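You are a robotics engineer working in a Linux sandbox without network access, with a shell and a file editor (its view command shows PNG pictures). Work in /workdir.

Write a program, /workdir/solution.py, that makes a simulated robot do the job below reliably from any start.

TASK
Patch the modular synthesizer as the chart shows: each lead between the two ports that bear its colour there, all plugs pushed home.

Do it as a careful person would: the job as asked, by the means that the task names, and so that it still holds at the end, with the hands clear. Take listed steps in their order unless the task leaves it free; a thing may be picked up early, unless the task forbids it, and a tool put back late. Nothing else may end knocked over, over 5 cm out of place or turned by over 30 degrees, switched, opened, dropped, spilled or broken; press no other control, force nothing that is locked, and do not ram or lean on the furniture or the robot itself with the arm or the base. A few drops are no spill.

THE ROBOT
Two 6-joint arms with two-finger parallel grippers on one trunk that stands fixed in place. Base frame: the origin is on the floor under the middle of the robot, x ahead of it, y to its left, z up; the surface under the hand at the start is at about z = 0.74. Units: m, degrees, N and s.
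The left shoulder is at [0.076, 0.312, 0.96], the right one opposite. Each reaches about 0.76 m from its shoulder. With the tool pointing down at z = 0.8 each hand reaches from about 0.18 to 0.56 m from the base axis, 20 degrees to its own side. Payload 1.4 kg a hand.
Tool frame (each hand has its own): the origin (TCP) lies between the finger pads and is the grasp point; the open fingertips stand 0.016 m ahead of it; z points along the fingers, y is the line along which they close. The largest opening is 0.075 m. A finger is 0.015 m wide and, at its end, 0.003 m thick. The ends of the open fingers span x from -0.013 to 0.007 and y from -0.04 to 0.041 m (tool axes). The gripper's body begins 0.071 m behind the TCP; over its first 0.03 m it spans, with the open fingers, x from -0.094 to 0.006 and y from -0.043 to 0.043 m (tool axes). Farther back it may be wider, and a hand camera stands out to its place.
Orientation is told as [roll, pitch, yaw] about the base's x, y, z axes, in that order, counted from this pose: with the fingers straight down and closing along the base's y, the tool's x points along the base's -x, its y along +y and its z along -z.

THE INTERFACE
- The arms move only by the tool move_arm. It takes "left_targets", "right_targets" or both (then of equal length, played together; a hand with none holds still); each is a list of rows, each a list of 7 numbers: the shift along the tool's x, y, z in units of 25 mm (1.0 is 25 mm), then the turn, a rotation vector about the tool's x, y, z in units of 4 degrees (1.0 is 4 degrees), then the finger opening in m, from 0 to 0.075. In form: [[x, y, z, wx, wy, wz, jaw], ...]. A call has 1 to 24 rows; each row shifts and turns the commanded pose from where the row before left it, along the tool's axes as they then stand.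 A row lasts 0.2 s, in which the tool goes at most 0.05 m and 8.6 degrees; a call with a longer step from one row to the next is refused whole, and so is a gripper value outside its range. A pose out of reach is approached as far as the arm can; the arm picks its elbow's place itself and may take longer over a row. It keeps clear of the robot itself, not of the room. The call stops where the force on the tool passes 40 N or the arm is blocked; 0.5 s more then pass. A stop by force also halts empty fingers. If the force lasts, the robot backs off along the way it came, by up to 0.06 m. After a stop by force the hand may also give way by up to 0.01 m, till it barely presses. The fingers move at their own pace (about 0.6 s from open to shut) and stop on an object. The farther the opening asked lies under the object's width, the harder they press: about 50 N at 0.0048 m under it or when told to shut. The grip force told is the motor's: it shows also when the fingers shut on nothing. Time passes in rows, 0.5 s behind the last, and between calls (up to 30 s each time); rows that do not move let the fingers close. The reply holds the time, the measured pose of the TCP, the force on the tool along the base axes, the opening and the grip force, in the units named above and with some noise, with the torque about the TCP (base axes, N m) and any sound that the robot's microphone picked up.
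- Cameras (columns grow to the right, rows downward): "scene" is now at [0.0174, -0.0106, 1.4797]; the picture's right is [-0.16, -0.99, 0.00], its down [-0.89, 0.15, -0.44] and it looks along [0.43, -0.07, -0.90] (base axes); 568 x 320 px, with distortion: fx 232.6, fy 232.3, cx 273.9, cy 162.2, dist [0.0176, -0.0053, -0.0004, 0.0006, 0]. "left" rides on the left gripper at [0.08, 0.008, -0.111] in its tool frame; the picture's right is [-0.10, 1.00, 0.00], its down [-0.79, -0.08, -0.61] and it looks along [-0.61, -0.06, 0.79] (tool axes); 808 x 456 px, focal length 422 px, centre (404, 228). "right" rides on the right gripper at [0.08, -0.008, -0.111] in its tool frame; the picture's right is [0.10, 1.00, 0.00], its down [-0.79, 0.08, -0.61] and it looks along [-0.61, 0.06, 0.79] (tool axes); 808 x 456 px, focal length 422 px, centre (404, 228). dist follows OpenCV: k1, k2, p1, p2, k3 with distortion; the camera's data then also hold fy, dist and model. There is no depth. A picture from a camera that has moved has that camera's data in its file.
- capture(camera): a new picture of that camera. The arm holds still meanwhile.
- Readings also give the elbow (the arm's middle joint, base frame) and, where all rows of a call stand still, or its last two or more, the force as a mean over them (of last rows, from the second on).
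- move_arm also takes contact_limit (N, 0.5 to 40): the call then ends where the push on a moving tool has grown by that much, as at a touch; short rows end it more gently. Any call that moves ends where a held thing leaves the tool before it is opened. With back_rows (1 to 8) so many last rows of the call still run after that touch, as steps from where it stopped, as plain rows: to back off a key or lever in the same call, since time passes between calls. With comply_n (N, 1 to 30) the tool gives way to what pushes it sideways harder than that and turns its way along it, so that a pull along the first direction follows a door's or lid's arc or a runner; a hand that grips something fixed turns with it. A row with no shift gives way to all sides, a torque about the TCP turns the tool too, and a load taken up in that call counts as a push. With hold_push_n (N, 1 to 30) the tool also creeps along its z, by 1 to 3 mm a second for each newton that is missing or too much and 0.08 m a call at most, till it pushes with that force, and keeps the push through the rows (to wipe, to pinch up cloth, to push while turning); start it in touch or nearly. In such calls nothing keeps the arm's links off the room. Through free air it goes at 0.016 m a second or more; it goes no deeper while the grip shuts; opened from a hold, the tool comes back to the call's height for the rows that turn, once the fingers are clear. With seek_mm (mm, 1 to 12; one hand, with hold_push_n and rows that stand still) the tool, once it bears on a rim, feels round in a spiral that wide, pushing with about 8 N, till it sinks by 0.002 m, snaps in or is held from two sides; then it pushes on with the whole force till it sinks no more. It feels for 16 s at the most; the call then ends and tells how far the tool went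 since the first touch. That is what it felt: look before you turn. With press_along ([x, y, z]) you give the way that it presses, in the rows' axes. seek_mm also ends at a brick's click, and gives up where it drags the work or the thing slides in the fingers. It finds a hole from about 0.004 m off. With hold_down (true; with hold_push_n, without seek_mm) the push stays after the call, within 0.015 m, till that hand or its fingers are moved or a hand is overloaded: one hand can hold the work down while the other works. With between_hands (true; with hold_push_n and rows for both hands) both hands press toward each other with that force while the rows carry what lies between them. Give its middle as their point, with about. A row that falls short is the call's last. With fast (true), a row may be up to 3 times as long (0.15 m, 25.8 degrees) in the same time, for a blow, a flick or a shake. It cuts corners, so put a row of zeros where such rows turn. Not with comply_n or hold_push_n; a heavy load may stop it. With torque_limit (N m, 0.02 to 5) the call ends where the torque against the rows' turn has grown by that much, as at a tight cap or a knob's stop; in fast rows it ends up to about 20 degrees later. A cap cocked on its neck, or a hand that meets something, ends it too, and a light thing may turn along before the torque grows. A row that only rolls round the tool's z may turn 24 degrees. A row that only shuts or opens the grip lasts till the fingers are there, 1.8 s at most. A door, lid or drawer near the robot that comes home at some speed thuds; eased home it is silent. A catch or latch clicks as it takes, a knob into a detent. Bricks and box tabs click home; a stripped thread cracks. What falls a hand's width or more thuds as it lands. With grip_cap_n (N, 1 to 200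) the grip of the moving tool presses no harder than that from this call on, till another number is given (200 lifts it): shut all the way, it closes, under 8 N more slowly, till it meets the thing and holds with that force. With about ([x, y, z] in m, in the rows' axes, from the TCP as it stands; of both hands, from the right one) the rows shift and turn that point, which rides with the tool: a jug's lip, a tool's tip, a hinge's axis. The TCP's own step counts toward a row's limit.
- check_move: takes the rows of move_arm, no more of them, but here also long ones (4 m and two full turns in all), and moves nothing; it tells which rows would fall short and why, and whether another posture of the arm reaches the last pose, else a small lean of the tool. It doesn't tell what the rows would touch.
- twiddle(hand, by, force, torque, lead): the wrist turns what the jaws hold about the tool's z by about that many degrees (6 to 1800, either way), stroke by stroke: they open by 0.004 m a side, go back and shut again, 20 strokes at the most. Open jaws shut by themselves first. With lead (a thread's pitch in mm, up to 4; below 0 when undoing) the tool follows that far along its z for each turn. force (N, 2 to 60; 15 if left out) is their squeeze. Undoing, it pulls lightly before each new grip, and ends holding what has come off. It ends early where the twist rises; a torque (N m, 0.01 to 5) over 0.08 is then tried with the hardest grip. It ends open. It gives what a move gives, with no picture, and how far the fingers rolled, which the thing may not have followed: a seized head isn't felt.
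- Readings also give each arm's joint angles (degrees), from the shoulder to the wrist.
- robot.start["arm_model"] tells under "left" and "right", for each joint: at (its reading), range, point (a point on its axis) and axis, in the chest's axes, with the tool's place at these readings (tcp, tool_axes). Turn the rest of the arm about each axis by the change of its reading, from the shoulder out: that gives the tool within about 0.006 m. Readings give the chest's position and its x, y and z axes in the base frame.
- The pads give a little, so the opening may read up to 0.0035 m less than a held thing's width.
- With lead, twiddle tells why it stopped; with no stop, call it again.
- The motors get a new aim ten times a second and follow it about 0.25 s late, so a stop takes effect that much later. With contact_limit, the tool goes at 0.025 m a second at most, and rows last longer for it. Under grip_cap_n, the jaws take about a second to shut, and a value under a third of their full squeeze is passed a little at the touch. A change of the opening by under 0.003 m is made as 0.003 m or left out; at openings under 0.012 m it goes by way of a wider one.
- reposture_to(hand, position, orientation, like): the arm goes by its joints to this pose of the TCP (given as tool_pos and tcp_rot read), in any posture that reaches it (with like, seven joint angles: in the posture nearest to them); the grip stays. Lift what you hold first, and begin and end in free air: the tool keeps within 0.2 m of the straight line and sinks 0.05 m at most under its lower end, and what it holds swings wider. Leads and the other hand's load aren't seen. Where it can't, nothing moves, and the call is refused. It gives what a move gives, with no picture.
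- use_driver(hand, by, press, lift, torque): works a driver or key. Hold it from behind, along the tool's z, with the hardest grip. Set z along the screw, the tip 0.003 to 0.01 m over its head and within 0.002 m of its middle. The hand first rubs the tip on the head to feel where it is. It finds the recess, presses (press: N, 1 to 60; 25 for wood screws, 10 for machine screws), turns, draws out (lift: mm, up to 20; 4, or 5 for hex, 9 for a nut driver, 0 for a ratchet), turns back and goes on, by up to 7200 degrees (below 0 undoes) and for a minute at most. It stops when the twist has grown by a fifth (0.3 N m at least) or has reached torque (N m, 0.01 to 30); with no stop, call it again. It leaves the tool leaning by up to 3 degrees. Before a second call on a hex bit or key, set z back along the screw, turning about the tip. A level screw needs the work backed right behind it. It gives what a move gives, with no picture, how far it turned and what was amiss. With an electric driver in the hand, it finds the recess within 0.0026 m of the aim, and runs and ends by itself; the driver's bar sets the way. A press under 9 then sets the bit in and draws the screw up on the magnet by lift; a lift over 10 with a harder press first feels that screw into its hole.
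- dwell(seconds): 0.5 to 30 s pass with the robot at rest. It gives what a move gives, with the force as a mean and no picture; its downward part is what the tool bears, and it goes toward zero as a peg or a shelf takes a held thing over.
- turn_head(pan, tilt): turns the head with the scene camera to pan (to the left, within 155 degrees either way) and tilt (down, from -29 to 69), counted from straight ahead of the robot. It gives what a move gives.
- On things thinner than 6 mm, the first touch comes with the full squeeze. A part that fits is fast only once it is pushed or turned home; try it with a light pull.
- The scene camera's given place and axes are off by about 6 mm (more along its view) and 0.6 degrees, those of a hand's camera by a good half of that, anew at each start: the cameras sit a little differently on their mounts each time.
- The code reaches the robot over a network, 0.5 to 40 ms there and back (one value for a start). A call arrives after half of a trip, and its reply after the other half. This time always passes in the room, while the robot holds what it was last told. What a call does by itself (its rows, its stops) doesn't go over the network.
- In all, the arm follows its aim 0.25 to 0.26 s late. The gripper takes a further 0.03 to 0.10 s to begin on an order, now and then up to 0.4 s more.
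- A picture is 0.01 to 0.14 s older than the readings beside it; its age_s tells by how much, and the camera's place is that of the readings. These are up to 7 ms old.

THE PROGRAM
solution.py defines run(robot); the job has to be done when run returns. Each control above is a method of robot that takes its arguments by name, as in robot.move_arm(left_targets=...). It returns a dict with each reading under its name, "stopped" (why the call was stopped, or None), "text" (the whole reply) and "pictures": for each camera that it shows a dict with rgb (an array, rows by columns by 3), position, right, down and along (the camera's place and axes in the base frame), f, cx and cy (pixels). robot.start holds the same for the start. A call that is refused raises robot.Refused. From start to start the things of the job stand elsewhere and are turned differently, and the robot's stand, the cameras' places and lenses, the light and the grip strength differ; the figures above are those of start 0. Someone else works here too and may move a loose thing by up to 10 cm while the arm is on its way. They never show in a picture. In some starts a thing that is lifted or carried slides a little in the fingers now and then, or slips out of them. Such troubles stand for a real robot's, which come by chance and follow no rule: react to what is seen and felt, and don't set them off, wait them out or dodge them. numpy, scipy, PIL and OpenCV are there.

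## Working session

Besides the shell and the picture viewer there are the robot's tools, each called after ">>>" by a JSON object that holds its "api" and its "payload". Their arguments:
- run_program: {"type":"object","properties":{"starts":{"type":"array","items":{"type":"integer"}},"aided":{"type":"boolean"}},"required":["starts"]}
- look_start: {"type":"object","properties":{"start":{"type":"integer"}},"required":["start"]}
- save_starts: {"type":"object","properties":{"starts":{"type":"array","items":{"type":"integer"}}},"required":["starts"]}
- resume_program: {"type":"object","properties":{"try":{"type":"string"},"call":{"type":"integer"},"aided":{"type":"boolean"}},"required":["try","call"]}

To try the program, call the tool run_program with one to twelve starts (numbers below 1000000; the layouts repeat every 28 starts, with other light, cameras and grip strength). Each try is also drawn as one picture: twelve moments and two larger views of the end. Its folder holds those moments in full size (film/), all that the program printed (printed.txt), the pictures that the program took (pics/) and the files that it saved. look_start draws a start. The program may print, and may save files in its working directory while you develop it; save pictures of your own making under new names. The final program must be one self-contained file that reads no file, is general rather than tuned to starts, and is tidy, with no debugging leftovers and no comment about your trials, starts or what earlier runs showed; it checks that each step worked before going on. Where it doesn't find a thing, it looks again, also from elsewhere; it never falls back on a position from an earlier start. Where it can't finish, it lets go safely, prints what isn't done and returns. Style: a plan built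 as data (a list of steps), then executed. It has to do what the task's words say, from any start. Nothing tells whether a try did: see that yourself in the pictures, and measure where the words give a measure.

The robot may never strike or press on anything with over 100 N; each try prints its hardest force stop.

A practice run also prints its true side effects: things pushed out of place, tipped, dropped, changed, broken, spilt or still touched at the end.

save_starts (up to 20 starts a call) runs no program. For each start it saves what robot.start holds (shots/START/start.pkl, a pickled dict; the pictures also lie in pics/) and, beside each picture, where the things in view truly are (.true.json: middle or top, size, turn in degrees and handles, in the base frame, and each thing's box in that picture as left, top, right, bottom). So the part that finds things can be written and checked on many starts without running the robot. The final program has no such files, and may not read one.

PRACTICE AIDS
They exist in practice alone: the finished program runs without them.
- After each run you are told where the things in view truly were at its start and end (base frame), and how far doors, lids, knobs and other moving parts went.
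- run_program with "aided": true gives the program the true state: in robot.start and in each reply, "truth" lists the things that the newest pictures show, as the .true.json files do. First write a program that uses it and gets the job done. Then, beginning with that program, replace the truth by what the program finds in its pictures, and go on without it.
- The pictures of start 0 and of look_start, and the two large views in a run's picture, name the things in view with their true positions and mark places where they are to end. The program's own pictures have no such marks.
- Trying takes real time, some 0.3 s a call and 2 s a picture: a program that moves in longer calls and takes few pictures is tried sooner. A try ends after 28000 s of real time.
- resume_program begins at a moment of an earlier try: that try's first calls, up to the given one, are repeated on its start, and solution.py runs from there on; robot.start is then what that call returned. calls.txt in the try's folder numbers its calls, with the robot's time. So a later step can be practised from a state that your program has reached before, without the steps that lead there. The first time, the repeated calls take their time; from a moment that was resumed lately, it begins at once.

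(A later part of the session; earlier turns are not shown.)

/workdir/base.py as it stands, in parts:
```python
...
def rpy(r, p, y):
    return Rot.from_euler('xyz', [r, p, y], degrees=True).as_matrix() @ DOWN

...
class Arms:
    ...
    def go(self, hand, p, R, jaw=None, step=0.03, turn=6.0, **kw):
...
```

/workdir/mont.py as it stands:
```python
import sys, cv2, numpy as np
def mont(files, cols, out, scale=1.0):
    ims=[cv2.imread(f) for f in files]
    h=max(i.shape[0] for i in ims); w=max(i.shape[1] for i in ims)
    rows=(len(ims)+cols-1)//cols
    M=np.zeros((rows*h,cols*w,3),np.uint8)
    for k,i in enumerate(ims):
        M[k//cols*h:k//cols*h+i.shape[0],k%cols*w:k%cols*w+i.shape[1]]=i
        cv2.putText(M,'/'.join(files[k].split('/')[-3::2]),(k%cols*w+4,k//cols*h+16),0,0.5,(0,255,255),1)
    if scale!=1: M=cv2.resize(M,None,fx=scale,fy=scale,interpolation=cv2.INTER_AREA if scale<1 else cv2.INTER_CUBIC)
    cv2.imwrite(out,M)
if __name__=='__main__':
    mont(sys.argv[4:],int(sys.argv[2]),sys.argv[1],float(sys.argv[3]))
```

View /workdir/view/a.png

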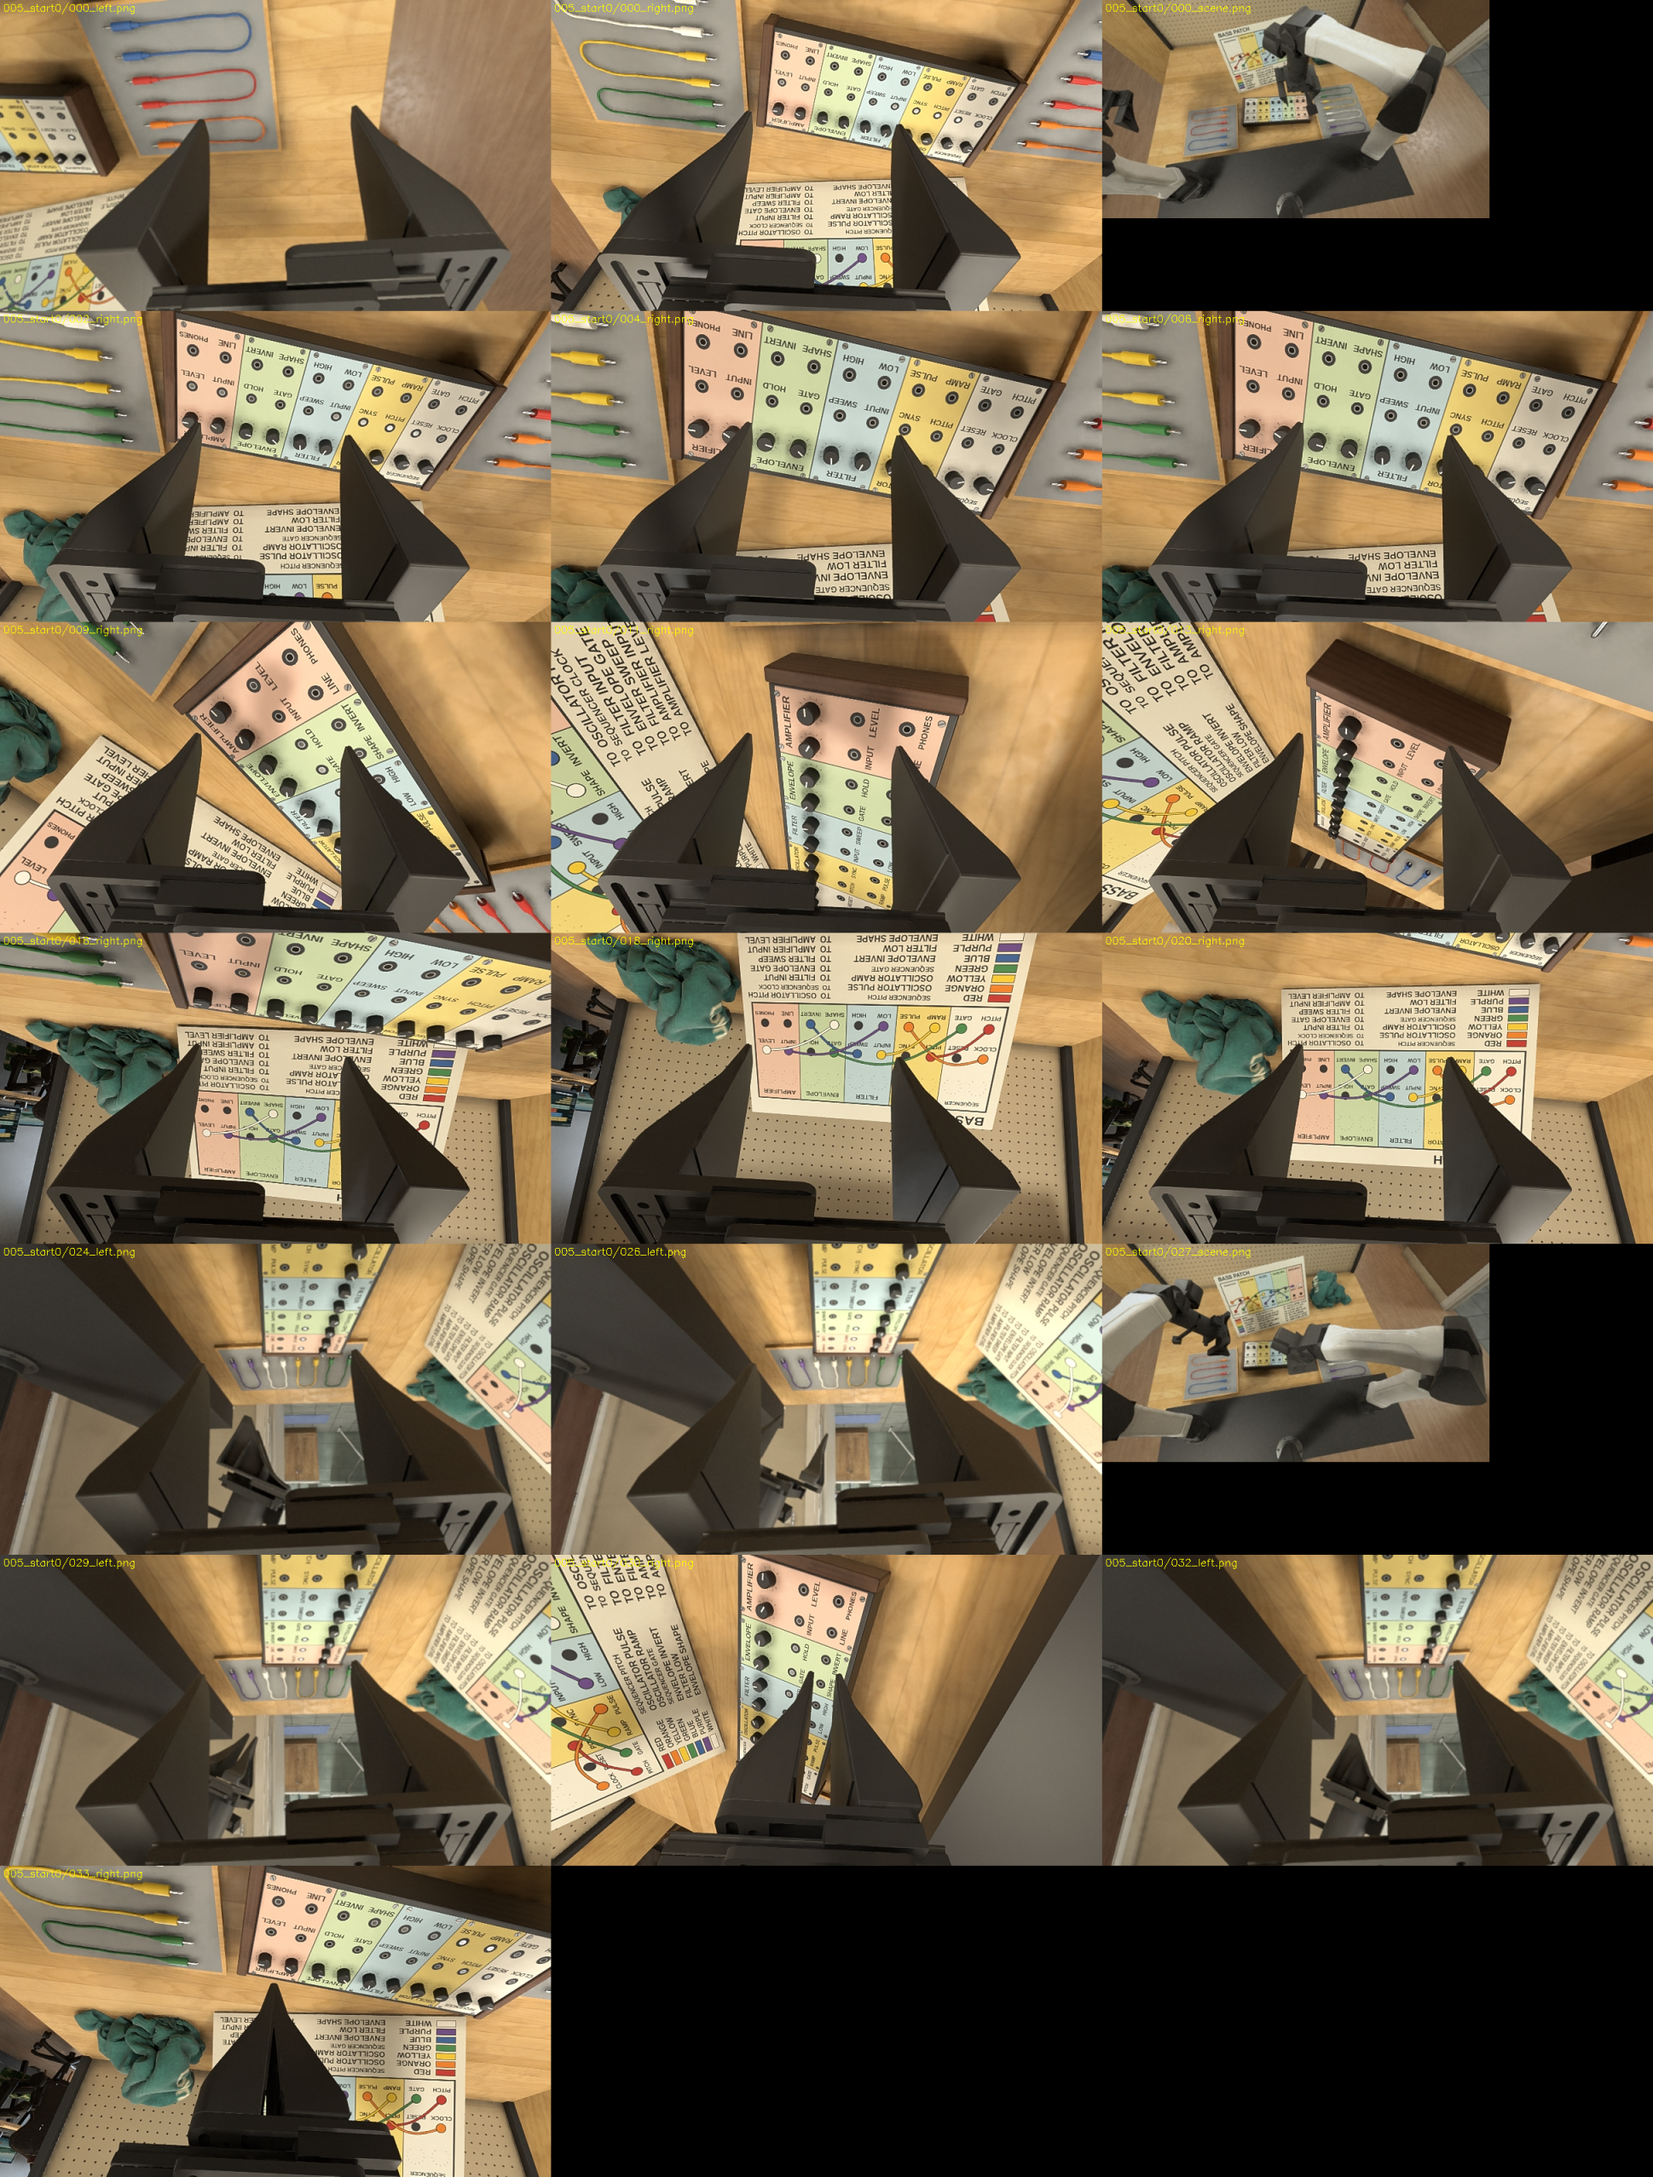

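```bash
cd /workdir; cat > kin.py <<'E'
import numpy as np, pickle
from scipy.spatial.transform import Rotation as Rot
def axrot(a, ang):
    K = np.array([[0, -a[2], a[1]], [a[2], 0, -a[0]], [-a[1], a[0], 0]])
    return np.eye(3) + np.sin(ang) * K + (1 - np.cos(ang)) * K @ K
class Kin:
    def __init__(self, start, hand):
        m = start['arm_model'][hand]
        use = [i for i, a in enumerate(m['axis']) if np.linalg.norm(a) > .5]
        self.use = use
        C = np.array(start['chest axes']).T; c = np.array(start['chest position'])
        self.at = np.radians(m['at'])[use]; self.lim = np.radians(m['range'])[use]
        self.pt = np.array(m['point'])[use] @ C.T + c
        ax = np.array(m['axis'])[use] @ C.T; self.ax = ax / np.linalg.norm(ax, axis=1)[:, None]
        self.p0 = C @ m['tcp'] + c; self.R0 = Rot.from_matrix(C @ np.array(m['tool_axes']).T).as_matrix()
    def fk(self, q):
        R = np.eye(3); t = np.zeros(3); P = []; A = []
        for i in range(6):
            P.append(R @ self.pt[i] + t); A.append(R @ self.ax[i])
            Ri = axrot(self.ax[i], q[i] - self.at[i])
            t = t + R @ (self.pt[i] - Ri @ self.pt[i]); R = R @ Ri
        return R @ self.p0 + t, R @ self.R0, np.array(P), np.array(A)
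    def ik(self, p, R, q=None, n=60):
        q = (self.at if q is None else q).copy()
        for _ in range(n):
            p1, R1, P, A = self.fk(q)
            e = np.r_[p - p1, 0.2 * Rot.from_matrix(R @ R1.T).as_rotvec()]
            if np.abs(e).max() < 1e-4: return q, True
            J = np.vstack([np.cross(A, p1 - P).T, 0.2 * A.T])
            dq = np.linalg.solve(J.T @ J + 1e-5 * np.eye(6), J.T @ e)
            q = np.clip(q + dq * min(1, 0.5 / np.abs(dq).max()), self.lim[:, 0], self.lim[:, 1])
        return q, False
    def margin(self, q):
        return np.degrees(np.minimum(q - self.lim[:, 0], self.lim[:, 1] - q).min())
E
cat > t1.py <<'E'
import cv2, numpy as np, json
for n in ['000','004']:
    im=cv2.imread(f'runs/005_start0/pics/{n}_right.png')
    cv2.imwrite(f'view/{n}.png',cv2.resize(im[:310,:],None,fx=2,fy=2,interpolation=cv2.INTER_CUBIC))
im=np.vstack([cv2.imread('view/000.png')[:520],cv2.imread('view/004.png')]); cv2.imwrite('view/a.png',im)
E
python3 t1.py
```

```text
(no output)
```

View /workdir/view/a.png

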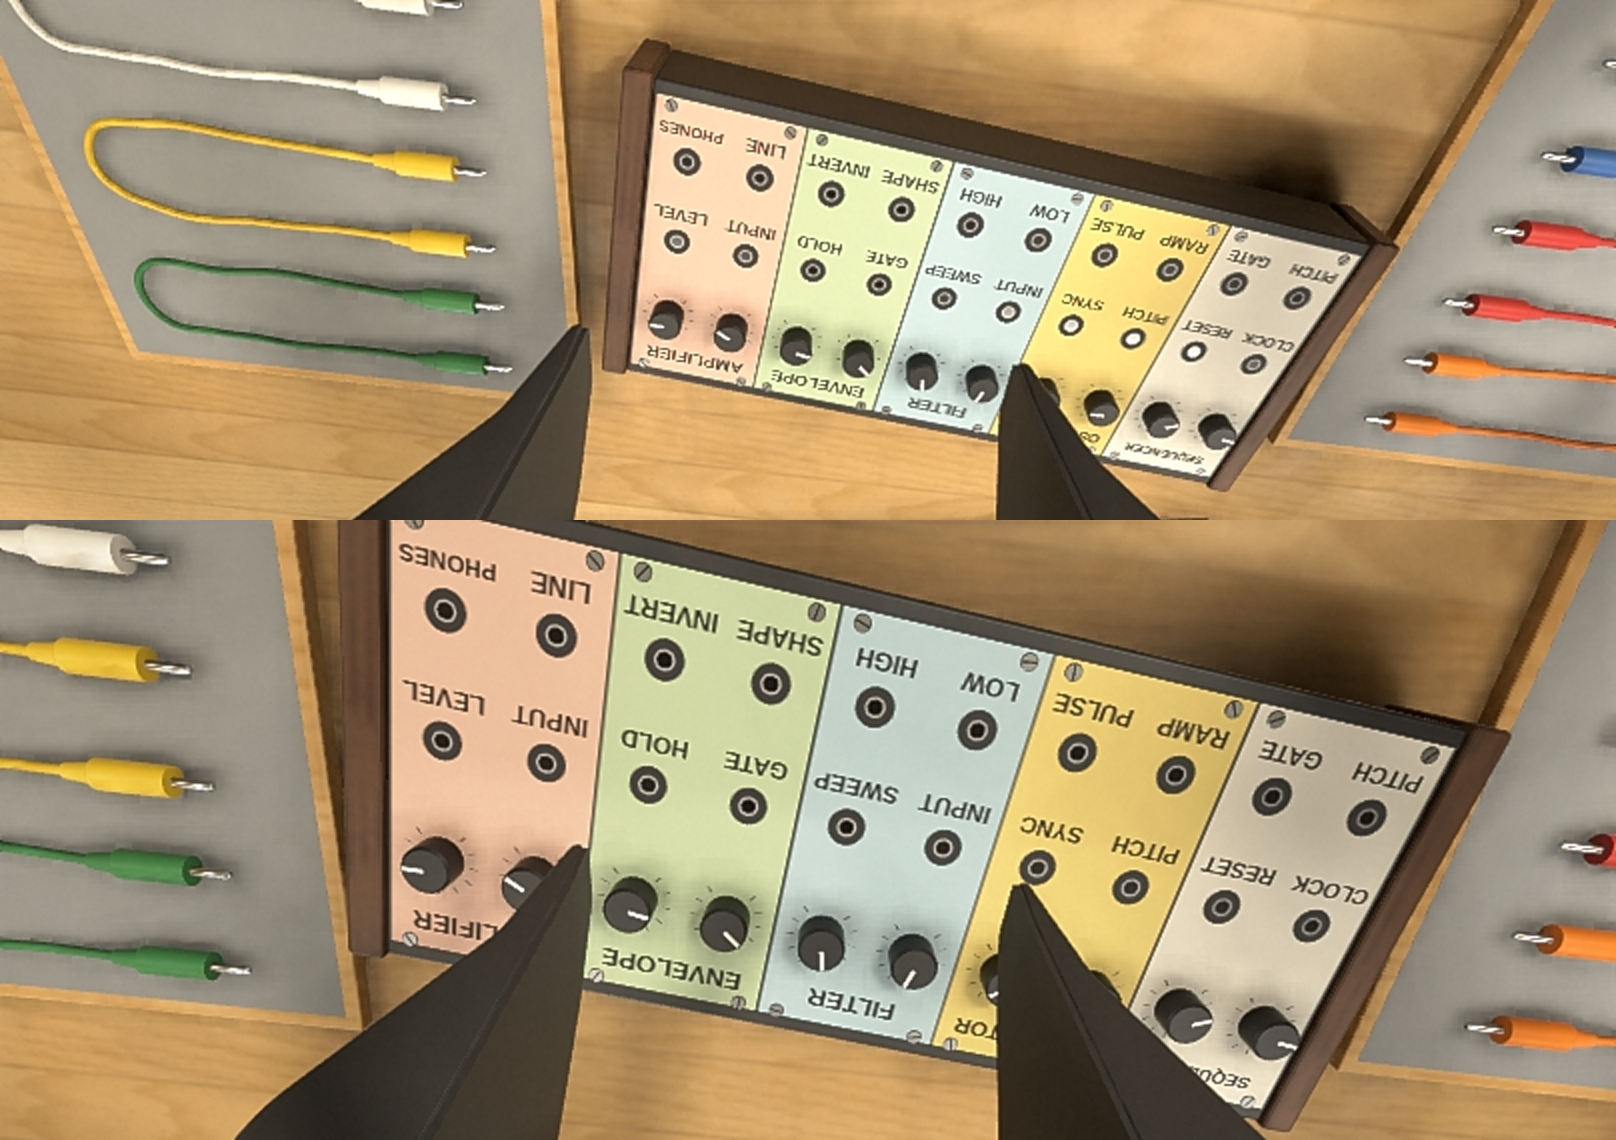

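```bash
cd /workdir; cat > t2.py <<'E'
import numpy as np, json
from scipy.optimize import least_squares
from scipy.spatial.transform import Rotation as Rot
A=dict(f=[(1297,297),(1234,283),(1169,269),(1104,254),(1038,239),(970,224),(901,209),(831,193),(760,177),(687,161)],b=[(1253,364),(1194,351),(1133,338),(1071,325),(1008,311),(944,298),(879,284),(813,270),(745,255),(677,241)],
 t={(.34,-.231):(486,173),(.378,-.231):(495,249),(.41,-.230):(504,306),(.448,-.230):(512,369),(.306,.231):(1494,229),(.344,.231):(1443,301),(.378,.231):(1405,361),(.416,.231):(1365,419),(.272,.231):(1541,156)},o=0,n='000')
B=dict(f=[(1367,817),(1272,796),(1176,774),(1077,752),(977,730),(875,707),(771,683),(664,659),(556,635),(445,609)],b=[(1311,926),(1221,906),(1130,887),(1037,867),(942,847),(846,827),(748,806),(648,784),(546,762),(442,740)],
 t={(.34,-.231):(191,670),(.378,-.231):(215,787),(.41,-.23):(232,876),(.448,-.23):(252,971),(.344,.231):(1562,846),(.378,.231):(1512,936),(.416,.231):(1465,1027)},o=520,n='004')
def res(x):
    out=[]
    Rs=Rot.from_rotvec(x[3:6]).as_matrix()
    for k,V in enumerate((A,B)):
        j=json.load(open(f'runs/005_start0/pics/{V["n"]}_right.json'))
        R=Rot.from_rotvec(x[9+6*k:12+6*k]).as_matrix()@np.array([j['right'],j['down'],j['along']]).T; p=np.array(j['position'])+x[12+6*k:15+6*k]
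        def pr(P):
            c=R.T@(P-p); return (c[:2]/c[2]*422+[404,228])*2+[0,V['o']]
        for r,key in enumerate('fb'):
            for c in range(10):
                out+=list(pr(x[:3]+Rs@[r*x[7],(4.5-c)*x[6],0])-V[key][c])
        for (a,b),uv in V['t'].items():
            out+=list(pr(np.array([a,b+np.sign(b)*x[8],.754]))-uv)
    return np.array(out)
x=np.zeros(21); x[:3]=.35,0,.8; x[6:8]=.03,.04
s=least_squares(res,x); x=s.x
print(np.round(x[:3],4),np.degrees(x[3:6]).round(2),x[6:9].round(5),np.std(s.fun))
for k in (0,1): print(np.degrees(x[9+6*k:12+6*k]).round(2),x[12+6*k:15+6*k].round(4))
print(np.sqrt(np.diag(np.linalg.inv(s.jac.T@s.jac)))[:9]*np.std(s.fun))
E
python3 t2.py
```

```text
[0.3223 0.0017 0.7883] [ 0.06 -0.09 -5.47] [3.035e-02 3.592e-02 1.000e-05] 0.45531900226296085
[-2.15 -1.72  0.87] [-0.0018  0.0021 -0.0017]
[-2.16 -2.11  1.36] [-0.0031  0.0039 -0.0023]
[1.54942064e-04 3.92541447e-04 4.73614135e-04 1.75442371e-03
 4.10523774e-03 6.88343630e-04 5.58974428e-05 8.80857217e-05
 2.84980365e-04]
```

```bash
cd /workdir; cat base.py kin.py > solution.py; cat >> solution.py <<'E'

def run(robot):
    A = Arms(robot)
    rng = np.random.default_rng(1)
    log = []
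    def cap(c):
        r = robot.capture(camera=c); log.append((c, {k: v for k, v in A.last.items() if k not in ('pictures', 'text')}, r['pictures'][c]))
    park = {'left': [0.25, 0.45, 1.02], 'right': [0.25, -0.45, 1.02]}
    A.go('left', park['left'], rpy(0, 0, 0)); A.go('right', park['right'], rpy(0, 0, 0)); cap('scene')
    for hand, sg in (('right', -1), ('left', 1)):
        K = Kin(robot.start, hand)
        A.go(hand, [0.30, -0.03*-sg, 0.97], rpy(0, 0, 0), jaw=0.011 if hand == 'right' else 0.0); cap(hand)
        n = 0
        while n < 22:
            R = Rot.from_euler('z', -sg * rng.uniform(-35, 100), degrees=True).as_matrix() @ rpy(rng.uniform(-20, 20), rng.uniform(-35, 25), 0)
            aim = np.array([0.33, rng.uniform(-0.1, 0.1), 0.788])
            look = R @ np.array([-0.45, 0, 0.89])
            p = aim - look * rng.uniform(0.17, 0.36) - R @ np.array([0.08, 0, -0.111])
            pts = p + np.array([[0, 0, .016], [-.094, .08, -.071], [-.094, -.08, -.071], [.11, 0, -.1]]) @ R.T
            if pts[:, 2].min() < 0.84 or pts[:, 0].max() > 0.47 or pts[:, 0].min() < 0.17: continue
            q, ok = K.ik(p, R)
            if not ok or K.margin(q) < 8: continue
            A.go(hand, p, R); A.last = robot.dwell(seconds=0.5); cap(hand); n += 1
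        A.go(hand, [0.30, sg * 0.05, 0.97], rpy(0, 0, 0))
        for p, o in [([0.36, 0.3, 0.9], (0, 10, 0)), ([0.36, 0.3, 0.86], (0, 0, -45)), ([0.36, 0.26, 0.82], (0, 0, -90)), ([0.3, 0.26, 0.80], (0, 15, -90)), ([0.36, 0.3, 0.9], (0, 10, 0))]:
            A.go(hand, np.array(p) * [1, sg, 1], rpy(o[0], o[1], o[2] * sg)); cap(hand)
        A.go(hand, park[hand], rpy(0, 0, 0))
    A.go('left', [0.33, 0.10, 0.97], rpy(0, -45, -90), jaw=0.075)
    A.go('right', [0.36, -0.05, 0.93], rpy(0, 0, 0), jaw=0.011); cap('left'); cap('scene')
    A.go('left', [0.33, 0.10, 0.95], rpy(0, -55, -90)); cap('left')
    A.go('right', [0.33, -0.07, 0.93], rpy(0, 0, 80)); cap('left')
    pickle.dump((robot.start, log), open('log.pkl', 'wb'))
E
```

```text
(no output)
```

>>> {"api": "run_program", "payload": {"starts": [0,1,2]}}

```text
start 0: the program ran to its end; ended at 206 s after 171 calls; force stops 0; side effects: none; picture: runs/006_start0/film.png
truly, at the start (base frame, m): red patch lead middle [0.325, 0.353, 0.751]; red plug middle [0.306, 0.256, 0.754], turned 31.0 degrees; red plug middle [0.344, 0.256, 0.754], turned 89.0 degrees; orange patch lead middle [0.398, 0.353, 0.751]; orange plug middle [0.378, 0.256, 0.754], turned 38.0 degrees; orange plug middle [0.416, 0.256, 0.754], turned 161.0 degrees; yellow patch lead middle [0.36, -0.352, 0.751]; yellow plug middle [0.34, -0.256, 0.754], turned 92.0 degrees; yellow plug middle [0.378, -0.256, 0.754], turned 144.0 degrees; green patch lead middle [0.43, -0.352, 0.751]; green plug middle [0.41, -0.255, 0.754], turned 165.0 degrees; green plug middle [0.448, -0.255, 0.754], turned 21.0 degrees; blue patch lead middle [0.254, 0.353, 0.751]; blue plug middle [0.234, 0.256, 0.754], turned 37.0 degrees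; blue plug middle [0.272, 0.256, 0.754], turned 50.0 degrees; purple patch lead middle [0.22, -0.353, 0.751]
truly, at the end (base frame, m): red patch lead middle [0.325, 0.353, 0.751]; red plug middle [0.306, 0.256, 0.754], turned 31.0 degrees; red plug middle [0.344, 0.256, 0.754], turned 89.0 degrees; orange patch lead middle [0.398, 0.353, 0.751]; orange plug middle [0.378, 0.256, 0.754], turned 38.0 degrees; orange plug middle [0.416, 0.256, 0.754], turned 161.0 degrees; yellow patch lead middle [0.36, -0.352, 0.751]; yellow plug middle [0.34, -0.256, 0.754], turned 92.0 degrees; yellow plug middle [0.378, -0.256, 0.754], turned 144.0 degrees; green patch lead middle [0.43, -0.352, 0.751]; green plug middle [0.41, -0.255, 0.754], turned 165.0 degrees; green plug middle [0.448, -0.255, 0.754], turned 21.0 degrees; blue patch lead middle [0.254, 0.353, 0.751]; blue plug middle [0.234, 0.256, 0.754], turned 37.0 degrees; blue plug middle [0.272, 0.256, 0.754], turned 50.0 degrees; purple patch lead middle [0.22, -0.353, 0.751]
0.4] F [-1.1, 3.9, -1.4] stop None w 0.0 sim t 144.0 real 1.3 []
go left [ 0.3491 -0.0092  0.8833] err mm [-1.1 -0.8  0.6] [-0.  -0.4  0.1] F [-3.7, 3.6, -0.1] stop None w 0.0 sim t 147.1 real 1.3 []
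go left [0.3276 0.1502 0.8752] err mm [-0.7 -0.4  0. ] [ 0.4  0.3 -0.6] F [2.1, -1.1, 0.4] stop None w 0.0 sim t 149.9 real 1.2 []
go left [0.2868 0.0863 0.8901] err mm [-2.8  0.2  0.5] [ 0.1  0.2 -0.5] F [-1.6, 1.5, 0.2] stop None w 0.0 sim t 152.5 real 1.3 []
go left [0.318  0.112  0.9592] err mm [-0.  -0.3  0.6] [-0.2 -0.2  0.3] F [-3.0, 1.4, -1.9] stop None w 0.0 sim t 154.9 real 1.1 []
go left [ 0.3183 -0.006   0.8805] err mm [-0.5  1.1  1.7] [ 0.2 -0.1 -0.4] F [-0.6, 0.9, 0.5] stop None w 0.0 sim t 160.5 real 3.4 []
go left [0.3258 0.1781 0.8989] err mm [-0.5 -0.7 -0.2] [ 0.3  0.1 -0.1] F [0.8, -1.1, -0.2] stop None w 0.0 sim t 165.7 real 2.6 []
go left [0.2965 0.0581 0.9135] err mm [-1.1 -0.7  1.6] [-0.5 -0.  -0.5] F [-2.6, 1.8, 0.4] stop None w 0.0 sim t 171.0 real 2.7 []
go left [0.2852 0.0985 0.9599] err mm [-1.1 -0.6  0.1] [0.  0.3 0.2] F [3.3, -3.3, 1.4] stop None w 0.0 sim t 176.2 real 2.8 []
go left [0.3  0.05 0.97] err mm [-1.1  0.7  0.1] [ 0.3  0.4 -0.5] F [2.1, -2.5, 0.4] stop None w 0.0 sim t 180.0 real 2.0 []
go left [0.36 0.3  0.9 ] err mm [-1.3 -0.2  0.9] [-0.1 -0.1  0.2] F [-3.9, -0.4, 0.1] stop None w 0.0 sim t 182.3 real 2.4 []
go left [0.36 0.3  0.86] err mm [-0.5  0.3 -0.4] [0.4 0.2 0.2] F [3.8, -0.2, -0.7] stop None w 0.0 sim t 184.5 real 1.7 []
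go left [0.36 0.26 0.82] err mm [-1.2 -0.2  1.2] [0.1 0.2 0.3] F [-2.5, 0.7, -0.2] stop None w 0.0 sim t 186.7 real 1.6 []
go left [0.3  0.26 0.8 ] err mm [-0.1  0.   1.2] [-0.3  0.4 -0.5] F [1.2, -1.9, -0.6] stop None w 0.0 sim t 187.8 real 1.0 []
go left [0.36 0.3  0.9 ] err mm [0.1 0.5 0.8] [ 0.3 -0.1 -0.8] F [-3.1, 0.4, 0.0] stop None w 0.0 sim t 191.6 real 3.3 []
go left [0.25 0.45 1.02] err mm [ 0.7  0.7 -1.6] [0.2 0.4 0.1] F [0.6, -1.0, -1.6] stop None w 0.0 sim t 193.7 real 2.1 []
go left [0.33 0.1  0.97] err mm [-2.2  1.5  0.8] [0.3 0.2 0.2] F [-2.4, 1.0, 0.0] stop None w 0.075 sim t 197.7 real 3.8 []
go right [ 0.36 -0.05  0.93] err mm [-2.   0.4  1.5] [0.4 0.  0.1] F [-4.4, -2.4, -1.1] stop None w 0.0112 sim t 201.2 real 2.7 []
go left [0.33 0.1  0.95] err mm [-0.9  0.8  0.6] [ 0.3  0.1 -0.2] F [1.9, -0.3, 1.3] stop None w 0.075 sim t 202.2 real 0.9 []
go right [ 0.33 -0.07  0.93] err mm [-1.2 -0.8 -0.4] [-0.2  0.5 -0.5] F [2.8, 2.7, 1.4] stop None w 0.0112 sim t 205.5 real 2.4 []

start 1: the program ran to its end; ended at 206 s after 171 calls; force stops 0; side effects: none; picture: runs/006_start1/film.png
truly, at the start (base frame, m): red patch lead middle [0.349, 0.317, 0.751]; red plug middle [0.344, 0.219, 0.754], turned 39.0 degrees; red plug middle [0.381, 0.224, 0.754], turned 97.0 degrees; orange patch lead middle [0.421, 0.327, 0.751]; orange plug middle [0.415, 0.229, 0.754], turned 46.0 degrees; orange plug middle [0.453, 0.234, 0.754], turned 169.0 degrees; yellow patch lead middle [0.392, -0.439, 0.751]; yellow plug middle [0.374, -0.343, 0.754], turned 91.0 degrees; yellow plug middle [0.412, -0.343, 0.754], turned 143.0 degrees; green patch lead middle [0.462, -0.44, 0.751]; green plug middle [0.444, -0.343, 0.754], turned 164.0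 degrees; green plug middle [0.482, -0.344, 0.754], turned 20.0 degrees; blue patch lead middle [0.278, 0.308, 0.751]; blue plug middle [0.273, 0.209, 0.754], turned 46.0 degrees; blue plug middle [0.31, 0.214, 0.754], turned 58.0 degrees; purple patch lead middle [0.252, -0.438, 0.751]
truly, at the end (base frame, m): red patch lead middle [0.349, 0.317, 0.751]; red plug middle [0.344, 0.219, 0.754], turned 39.0 degrees; red plug middle [0.381, 0.224, 0.754], turned 97.0 degrees; orange patch lead middle [0.421, 0.327, 0.751]; orange plug middle [0.415, 0.229, 0.754], turned 46.0 degrees; yellow patch lead middle [0.392, -0.439, 0.751]; yellow plug middle [0.374, -0.343, 0.754], turned 91.0 degrees; yellow plug middle [0.412, -0.343, 0.754], turned 143.0 degrees; green patch lead middle [0.462, -0.44, 0.751]; green plug middle [0.444, -0.343, 0.754], turned 164.0 degrees; green plug middle [0.482, -0.344, 0.754], turned 20.0 degrees; blue patch lead middle [0.278, 0.308, 0.751]; blue plug middle [0.273, 0.209, 0.754], turned 46.0 degrees; blue plug middle [0.31, 0.214, 0.754], turned 58.0 degrees; purple patch lead middle [0.252, -0.438, 0.751]; purple plug middle [0.234, -0.341, 0.754], turned 91.0 degrees
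0.3 -0.4] F [-1.7, 2.6, -1.1] stop None w 0.0 sim t 144.6 real 1.2 []
go left [ 0.3491 -0.0092  0.8833] err mm [0.8 1.  2.1] [-0.  -0.3  0.1] F [-1.4, 0.9, -0.4] stop None w 0.0 sim t 147.5 real 1.3 []
go left [0.3276 0.1502 0.8752] err mm [-2.3  1.6 -0.7] [ 0.4  0.2 -0.2] F [3.6, -0.6, -1.2] stop None w 0.0 sim t 150.3 real 1.9 []
go left [0.2868 0.0863 0.8901] err mm [-1.2  1.   1.5] [-0.3  0.4 -0.5] F [-1.9, 1.6, 0.6] stop None w 0.0 sim t 152.9 real 1.2 []
go left [0.318  0.112  0.9592] err mm [-1.2  2.6  1. ] [-0.3 -0.3  0.4] F [-3.4, 1.6, -0.8] stop None w 0.0 sim t 155.3 real 1.0 []
go left [ 0.3183 -0.006   0.8805] err mm [-1.3  0.5  3.2] [ 0.3 -0.1 -0.5] F [-0.4, 0.0, 1.4] stop None w 0.0 sim t 160.8 real 3.2 []
go left [0.3258 0.1781 0.8989] err mm [-1.  -0.5  1.1] [ 0.4 -0.2  0.1] F [2.9, -1.9, 1.5] stop None w 0.0 sim t 166.0 real 3.1 []
go left [0.2965 0.0581 0.9135] err mm [-1.1 -0.7  1.9] [-0.2  0.1 -0.4] F [0.9, -0.1, -0.9] stop None w 0.0 sim t 171.2 real 3.3 []
go left [0.2852 0.0985 0.9599] err mm [-1.2 -0.5  0.9] [-0.   0.2 -0. ] F [2.9, -2.6, 0.7] stop None w 0.0 sim t 176.3 real 3.0 []
go left [0.3  0.05 0.97] err mm [-1.4  0.3  0.9] [ 0.3  0.2 -0.7] F [0.4, -0.6, 0.0] stop None w 0.0 sim t 180.1 real 2.6 []
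go left [0.36 0.3  0.9 ] err mm [-1.5 -0.9  1.3] [-0.1  0.  -0.1] F [-3.1, -0.6, -0.7] stop None w 0.0 sim t 182.4 real 2.7 []
go left [0.36 0.3  0.86] err mm [-0.6  0.2  0.5] [0.1 0.7 0. ] F [3.1, -0.4, -0.4] stop None w 0.0 sim t 184.6 real 1.8 []
go left [0.36 0.26 0.82] err mm [-0.6  0.6  1.1] [0.2 0.3 0. ] F [0.5, 0.2, 1.9] stop None w 0.0 sim t 186.7 real 1.5 []
go left [0.3  0.26 0.8 ] err mm [-0.6 -0.5  0.6] [-0.3  0.1 -0.4] F [0.0, 0.3, 2.0] stop None w 0.0 sim t 187.8 real 1.0 []
go left [0.36 0.3  0.9 ] err mm [0.6 1.2 1.1] [ 0.2 -0.1 -0.5] F [-2.3, 1.1, 0.1] stop None w 0.0 sim t 191.6 real 3.1 []
go left [0.25 0.45 1.02] err mm [0.8 2.3 1.2] [ 0.5  0.2 -0.2] F [1.9, 1.7, 0.9] stop None w 0.0 sim t 193.8 real 2.2 []
go left [0.33 0.1  0.97] err mm [-2.4  2.5  0.6] [0.1 0.3 0.1] F [-0.4, -0.7, 0.8] stop None w 0.0748 sim t 197.7 real 4.1 []
go right [ 0.36 -0.05  0.93] err mm [-3.  -1.2  1.4] [0.6 0.3 0.3] F [-3.7, -3.5, -0.8] stop None w 0.0107 sim t 201.2 real 2.5 []
go left [0.33 0.1  0.95] err mm [-1.5  1.   0.9] [0.5 0.1 0. ] F [1.7, 0.3, 0.8] stop None w 0.0748 sim t 202.2 real 0.8 []
go right [ 0.33 -0.07  0.93] err mm [-1.9 -0.1  0.3] [ 0.2  0.2 -0.4] F [2.6, 3.3, 0.9] stop None w 0.0107 sim t 205.5 real 2.0 []

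start 2: the program ran to its end; ended at 212 s after 171 calls; force stops 0; side effects: none; picture: runs/006_start2/film.png
truly, at the start (base frame, m): red patch lead middle [0.383, 0.348, 0.751]; red plug middle [0.345, 0.258, 0.754], turned 19.0 degrees; red plug middle [0.382, 0.25, 0.754], turned 78.0 degrees; orange patch lead middle [0.455, 0.334, 0.751]; orange plug middle [0.416, 0.243, 0.754], turned 26.0 degrees; orange plug middle [0.453, 0.235, 0.754], turned 149.0 degrees; yellow patch lead middle [0.389, -0.452, 0.751]; yellow plug middle [0.382, -0.354, 0.754], turned 85.0 degrees; yellow plug middle [0.42, -0.358, 0.754], turned 136.0 degrees; green patch lead middle [0.458, -0.461, 0.751]; green plug middle [0.451, -0.362, 0.754], turned 157.0 degrees; green plug middle [0.489, -0.367, 0.754], turned 14.0 degrees; blue patch lead middle [0.314, 0.364, 0.751]; blue plug middle [0.275, 0.273, 0.754], turned 26.0 degrees; blue plug middle [0.312, 0.265, 0.754], turned 38.0 degrees; purple patch lead middle [0.25, -0.435, 0.751]
truly, at the end (base frame, m): red patch lead middle [0.383, 0.348, 0.751]; red plug middle [0.345, 0.258, 0.754], turned 19.0 degrees; red plug middle [0.382, 0.25, 0.754], turned 78.0 degrees; orange patch lead middle [0.455, 0.334, 0.751]; orange plug middle [0.416, 0.243, 0.754], turned 26.0 degrees; yellow patch lead middle [0.389, -0.452, 0.751]; yellow plug middle [0.382, -0.354, 0.754], turned 85.0 degrees; yellow plug middle [0.42, -0.358, 0.754], turned 136.0 degrees; green patch lead middle [0.458, -0.461, 0.751]; green plug middle [0.451, -0.362, 0.754], turned 157.0 degrees; green plug middle [0.489, -0.367, 0.754], turned 14.0 degrees; blue patch lead middle [0.314, 0.364, 0.751]; blue plug middle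 [0.275, 0.273, 0.754], turned 26.0 degrees; blue plug middle [0.312, 0.265, 0.754], turned 38.0 degrees; purple patch lead middle [0.25, -0.435, 0.751]; purple plug middle [0.243, -0.337, 0.754], turned 85.0 degrees
[-2.1, 4.4, -0.5] stop None w 0.0 sim t 149.2 real 1.3 []
go left [ 0.3491 -0.0092  0.8833] err mm [-0.9  0.  -2.8] [ 0.2 -0.4  0.2] F [-3.7, 2.2, 0.5] stop None w 0.0 sim t 152.2 real 1.3 []
go left [0.3276 0.1502 0.8752] err mm [-1.2  1.6 -0.4] [ 0.2 -0.3 -0.4] F [2.3, -1.1, -1.0] stop None w 0.0 sim t 155.1 real 1.4 []
go left [0.2868 0.0863 0.8901] err mm [-1.  -0.7  2. ] [-0.3  0.1 -0.5] F [-2.2, 2.9, 0.1] stop None w 0.0 sim t 157.8 real 1.1 []
go left [0.318  0.112  0.9592] err mm [1.3 1.8 0.7] [ 0.  -0.3  0.3] F [-3.9, 1.5, -1.7] stop None w 0.0 sim t 160.3 real 1.1 []
go left [ 0.3183 -0.006   0.8805] err mm [-0.4  1.3 -0.2] [ 0.4 -0.  -0. ] F [3.0, -1.6, -0.9] stop None w 0.0 sim t 166.1 real 2.8 []
go left [0.3258 0.1781 0.8989] err mm [-0.7 -0.7  0.1] [ 0.3 -0.   0.1] F [1.8, -0.8, 0.2] stop None w 0.0 sim t 171.4 real 3.0 []
go left [0.2965 0.0581 0.9135] err mm [ 0.4 -1.5  1.3] [-0.3  0.  -0.3] F [-2.4, 2.4, -0.5] stop None w 0.0 sim t 176.7 real 2.8 []
go left [0.2852 0.0985 0.9599] err mm [-1.6 -2.1 -0.6] [-0.   0.4 -0. ] F [1.2, -1.3, 0.3] stop None w 0.0 sim t 181.8 real 3.4 []
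go left [0.3  0.05 0.97] err mm [-1.2  0.5 -0.3] [ 0.5  0.1 -0.5] F [2.4, -2.8, 2.2] stop None w 0.0 sim t 185.7 real 2.0 []
go left [0.36 0.3  0.9 ] err mm [-1.   1.2 -0.2] [-0.   0.1  0.1] F [-2.5, 0.4, -0.1] stop None w 0.0 sim t 188.0 real 1.7 []
go left [0.36 0.3  0.86] err mm [-0.9  1.6  1.2] [ 0.4 -0.1  0.1] F [3.5, 0.1, -0.2] stop None w 0.0 sim t 190.2 real 2.2 []
go left [0.36 0.26 0.82] err mm [-0.2  0.9  1. ] [0.2 0.  0.3] F [0.5, -0.1, 0.9] stop None w 0.0 sim t 192.5 real 1.7 []
go left [0.3  0.26 0.8 ] err mm [ 1.5 -1.8  0. ] [-0.1  0.  -0.1] F [0.5, 0.0, 1.7] stop None w 0.0 sim t 193.7 real 0.9 []
go left [0.36 0.3  0.9 ] err mm [0.6 0.4 0.2] [ 0.4 -0.2 -0.3] F [-2.7, -1.0, -0.5] stop None w 0.0 sim t 197.5 real 3.4 []
go left [0.25 0.45 1.02] err mm [ 0.5  1.8 -1. ] [0.3 0.5 0.2] F [-0.2, -0.3, -1.6] stop None w 0.0 sim t 199.7 real 1.8 []
go left [0.33 0.1  0.97] err mm [-1.4 -0.7 -0.8] [0.5 0.3 0.2] F [2.0, 0.1, 1.2] stop None w 0.0749 sim t 203.6 real 4.2 []
go right [ 0.36 -0.05  0.93] err mm [-4.5 -1.  -0.3] [0.6 0.2 0.1] F [-3.1, -2.4, -0.5] stop None w 0.0109 sim t 207.2 real 2.8 []
go left [0.33 0.1  0.95] err mm [-0.7 -0.4 -0.4] [ 0.4  0.2 -0. ] F [-2.0, 0.2, 0.5] stop None w 0.0749 sim t 208.2 real 0.9 []
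go right [ 0.33 -0.07  0.93] err mm [-0.7  0.3 -0.4] [ 0.1  0.4 -0.5] F [-1.0, -2.1, -1.7] stop None w 0.0109 sim t 211.7 real 2.4 []
```

```bash
cd /workdir; ls -la --time-style=full-iso runs/006_start*/ | grep -v "^total" | awk '{print $5,$7,$9}' | tr '\n' ';'; cd runs/006_start0/pics; L=$(ls *_left.png | tail -3); S=$(ls *_scene.png | tail -1); cd /workdir; python3 mont.py view/a.png 2 1 $(for f in $L $S; do echo runs/006_start0/pics/$f; done)
```

```text
  ;4096 18:23:52.927269018 .;4096 18:19:35.647280572 ..;3199 00:00:00.000000000 calls.txt;4096 18:23:52.891269020 film;1536928 00:00:00.000000000 film.png;69154269 18:23:39.951269601 log.pkl;4096 18:23:39.667323455 pics;8682 18:23:38.379269671 printed.txt;5840 18:19:35.656101325 solution.py;  ;  ;4096 18:24:03.479268544 .;4096 18:19:35.647280572 ..;3200 00:00:00.000000000 calls.txt;4096 18:24:03.443268546 film;1517176 00:00:00.000000000 film.png;69154283 18:23:50.847269111 log.pkl;4096 18:23:50.713915708 pics;8667 18:23:49.583269168 printed.txt;5840 18:19:34.935280604 solution.py;  ;  ;4096 18:23:58.903268750 .;4096 18:19:35.647280572 ..;3202 00:00:00.000000000 calls.txt;4096 18:23:58.883268750 film;1543922 00:00:00.000000000 film.png;69154285 18:23:46.283269316 log.pkl;4096 18:23:46.174354827 pics;8693 18:23:45.047269372 printed.txt;5840 18:19:35.066916445 solution.py;
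```

View /workdir/view/a.png

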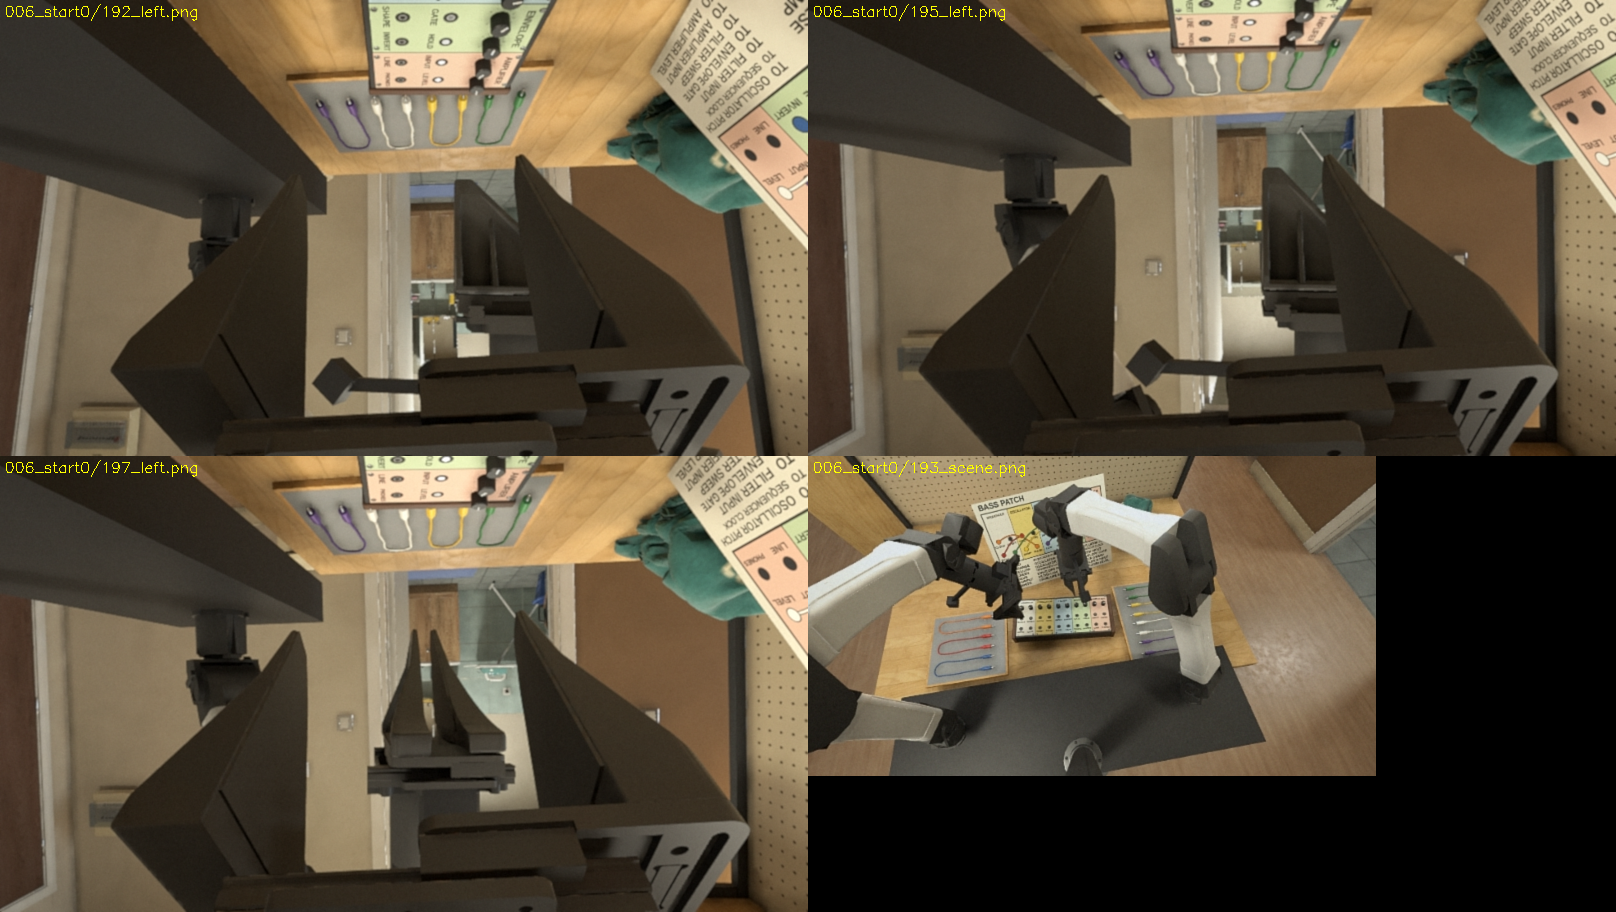

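```bash
cd /workdir; cat > t3.py <<'E'
import numpy as np, json, cv2
exec(open('t2.py').read().split("print(np.round")[0])
j=json.load(open('runs/005_start0/pics/000_right.json'))
R=Rot.from_rotvec(x[9:12]).as_matrix()@np.array([j['right'],j['down'],j['along']]).T; p=np.array(j['position'])+x[12:15]
Rs=Rot.from_rotvec(x[3:6]).as_matrix()
j2=json.load(open('runs/005_start0/pics/004_right.json'))
R2=Rot.from_rotvec(x[15:18]).as_matrix()@np.array([j2['right'],j2['down'],j2['along']]).T; p2=np.array(j2['position'])+x[18:21]
S=4.5
u,v=np.meshgrid(np.arange(int(360*S)),np.arange(int(160*S)))
P=np.stack([(120-v/S)/1000,(180-u/S)/1000,0*u],-1)@Rs.T+x[:3]
c=(P-p2)@R2; uv=(c[...,:2]/c[...,2:]*422+[404,228]).astype(np.float32)
im=cv2.remap(cv2.imread('runs/005_start0/pics/004_right.png'),uv,None,cv2.INTER_CUBIC)
for k in range(-40,121,10): cv2.line(im,(0,int((120-k)*S)),(12,int((120-k)*S)),(0,0,255)); cv2.putText(im,str(k),(14,int((120-k)*S)+4),0,.4,(0,0,255))
for k in range(-170,171,10): cv2.line(im,(int((180-k)*S),0),(int((180-k)*S),12),(0,0,255)); cv2.putText(im,str(k),(int((180-k)*S)-12,24),0,.35,(0,0,255))
cv2.imwrite('view/a.png',im)
E
python3 t3.py
```

```text
(no output)
```

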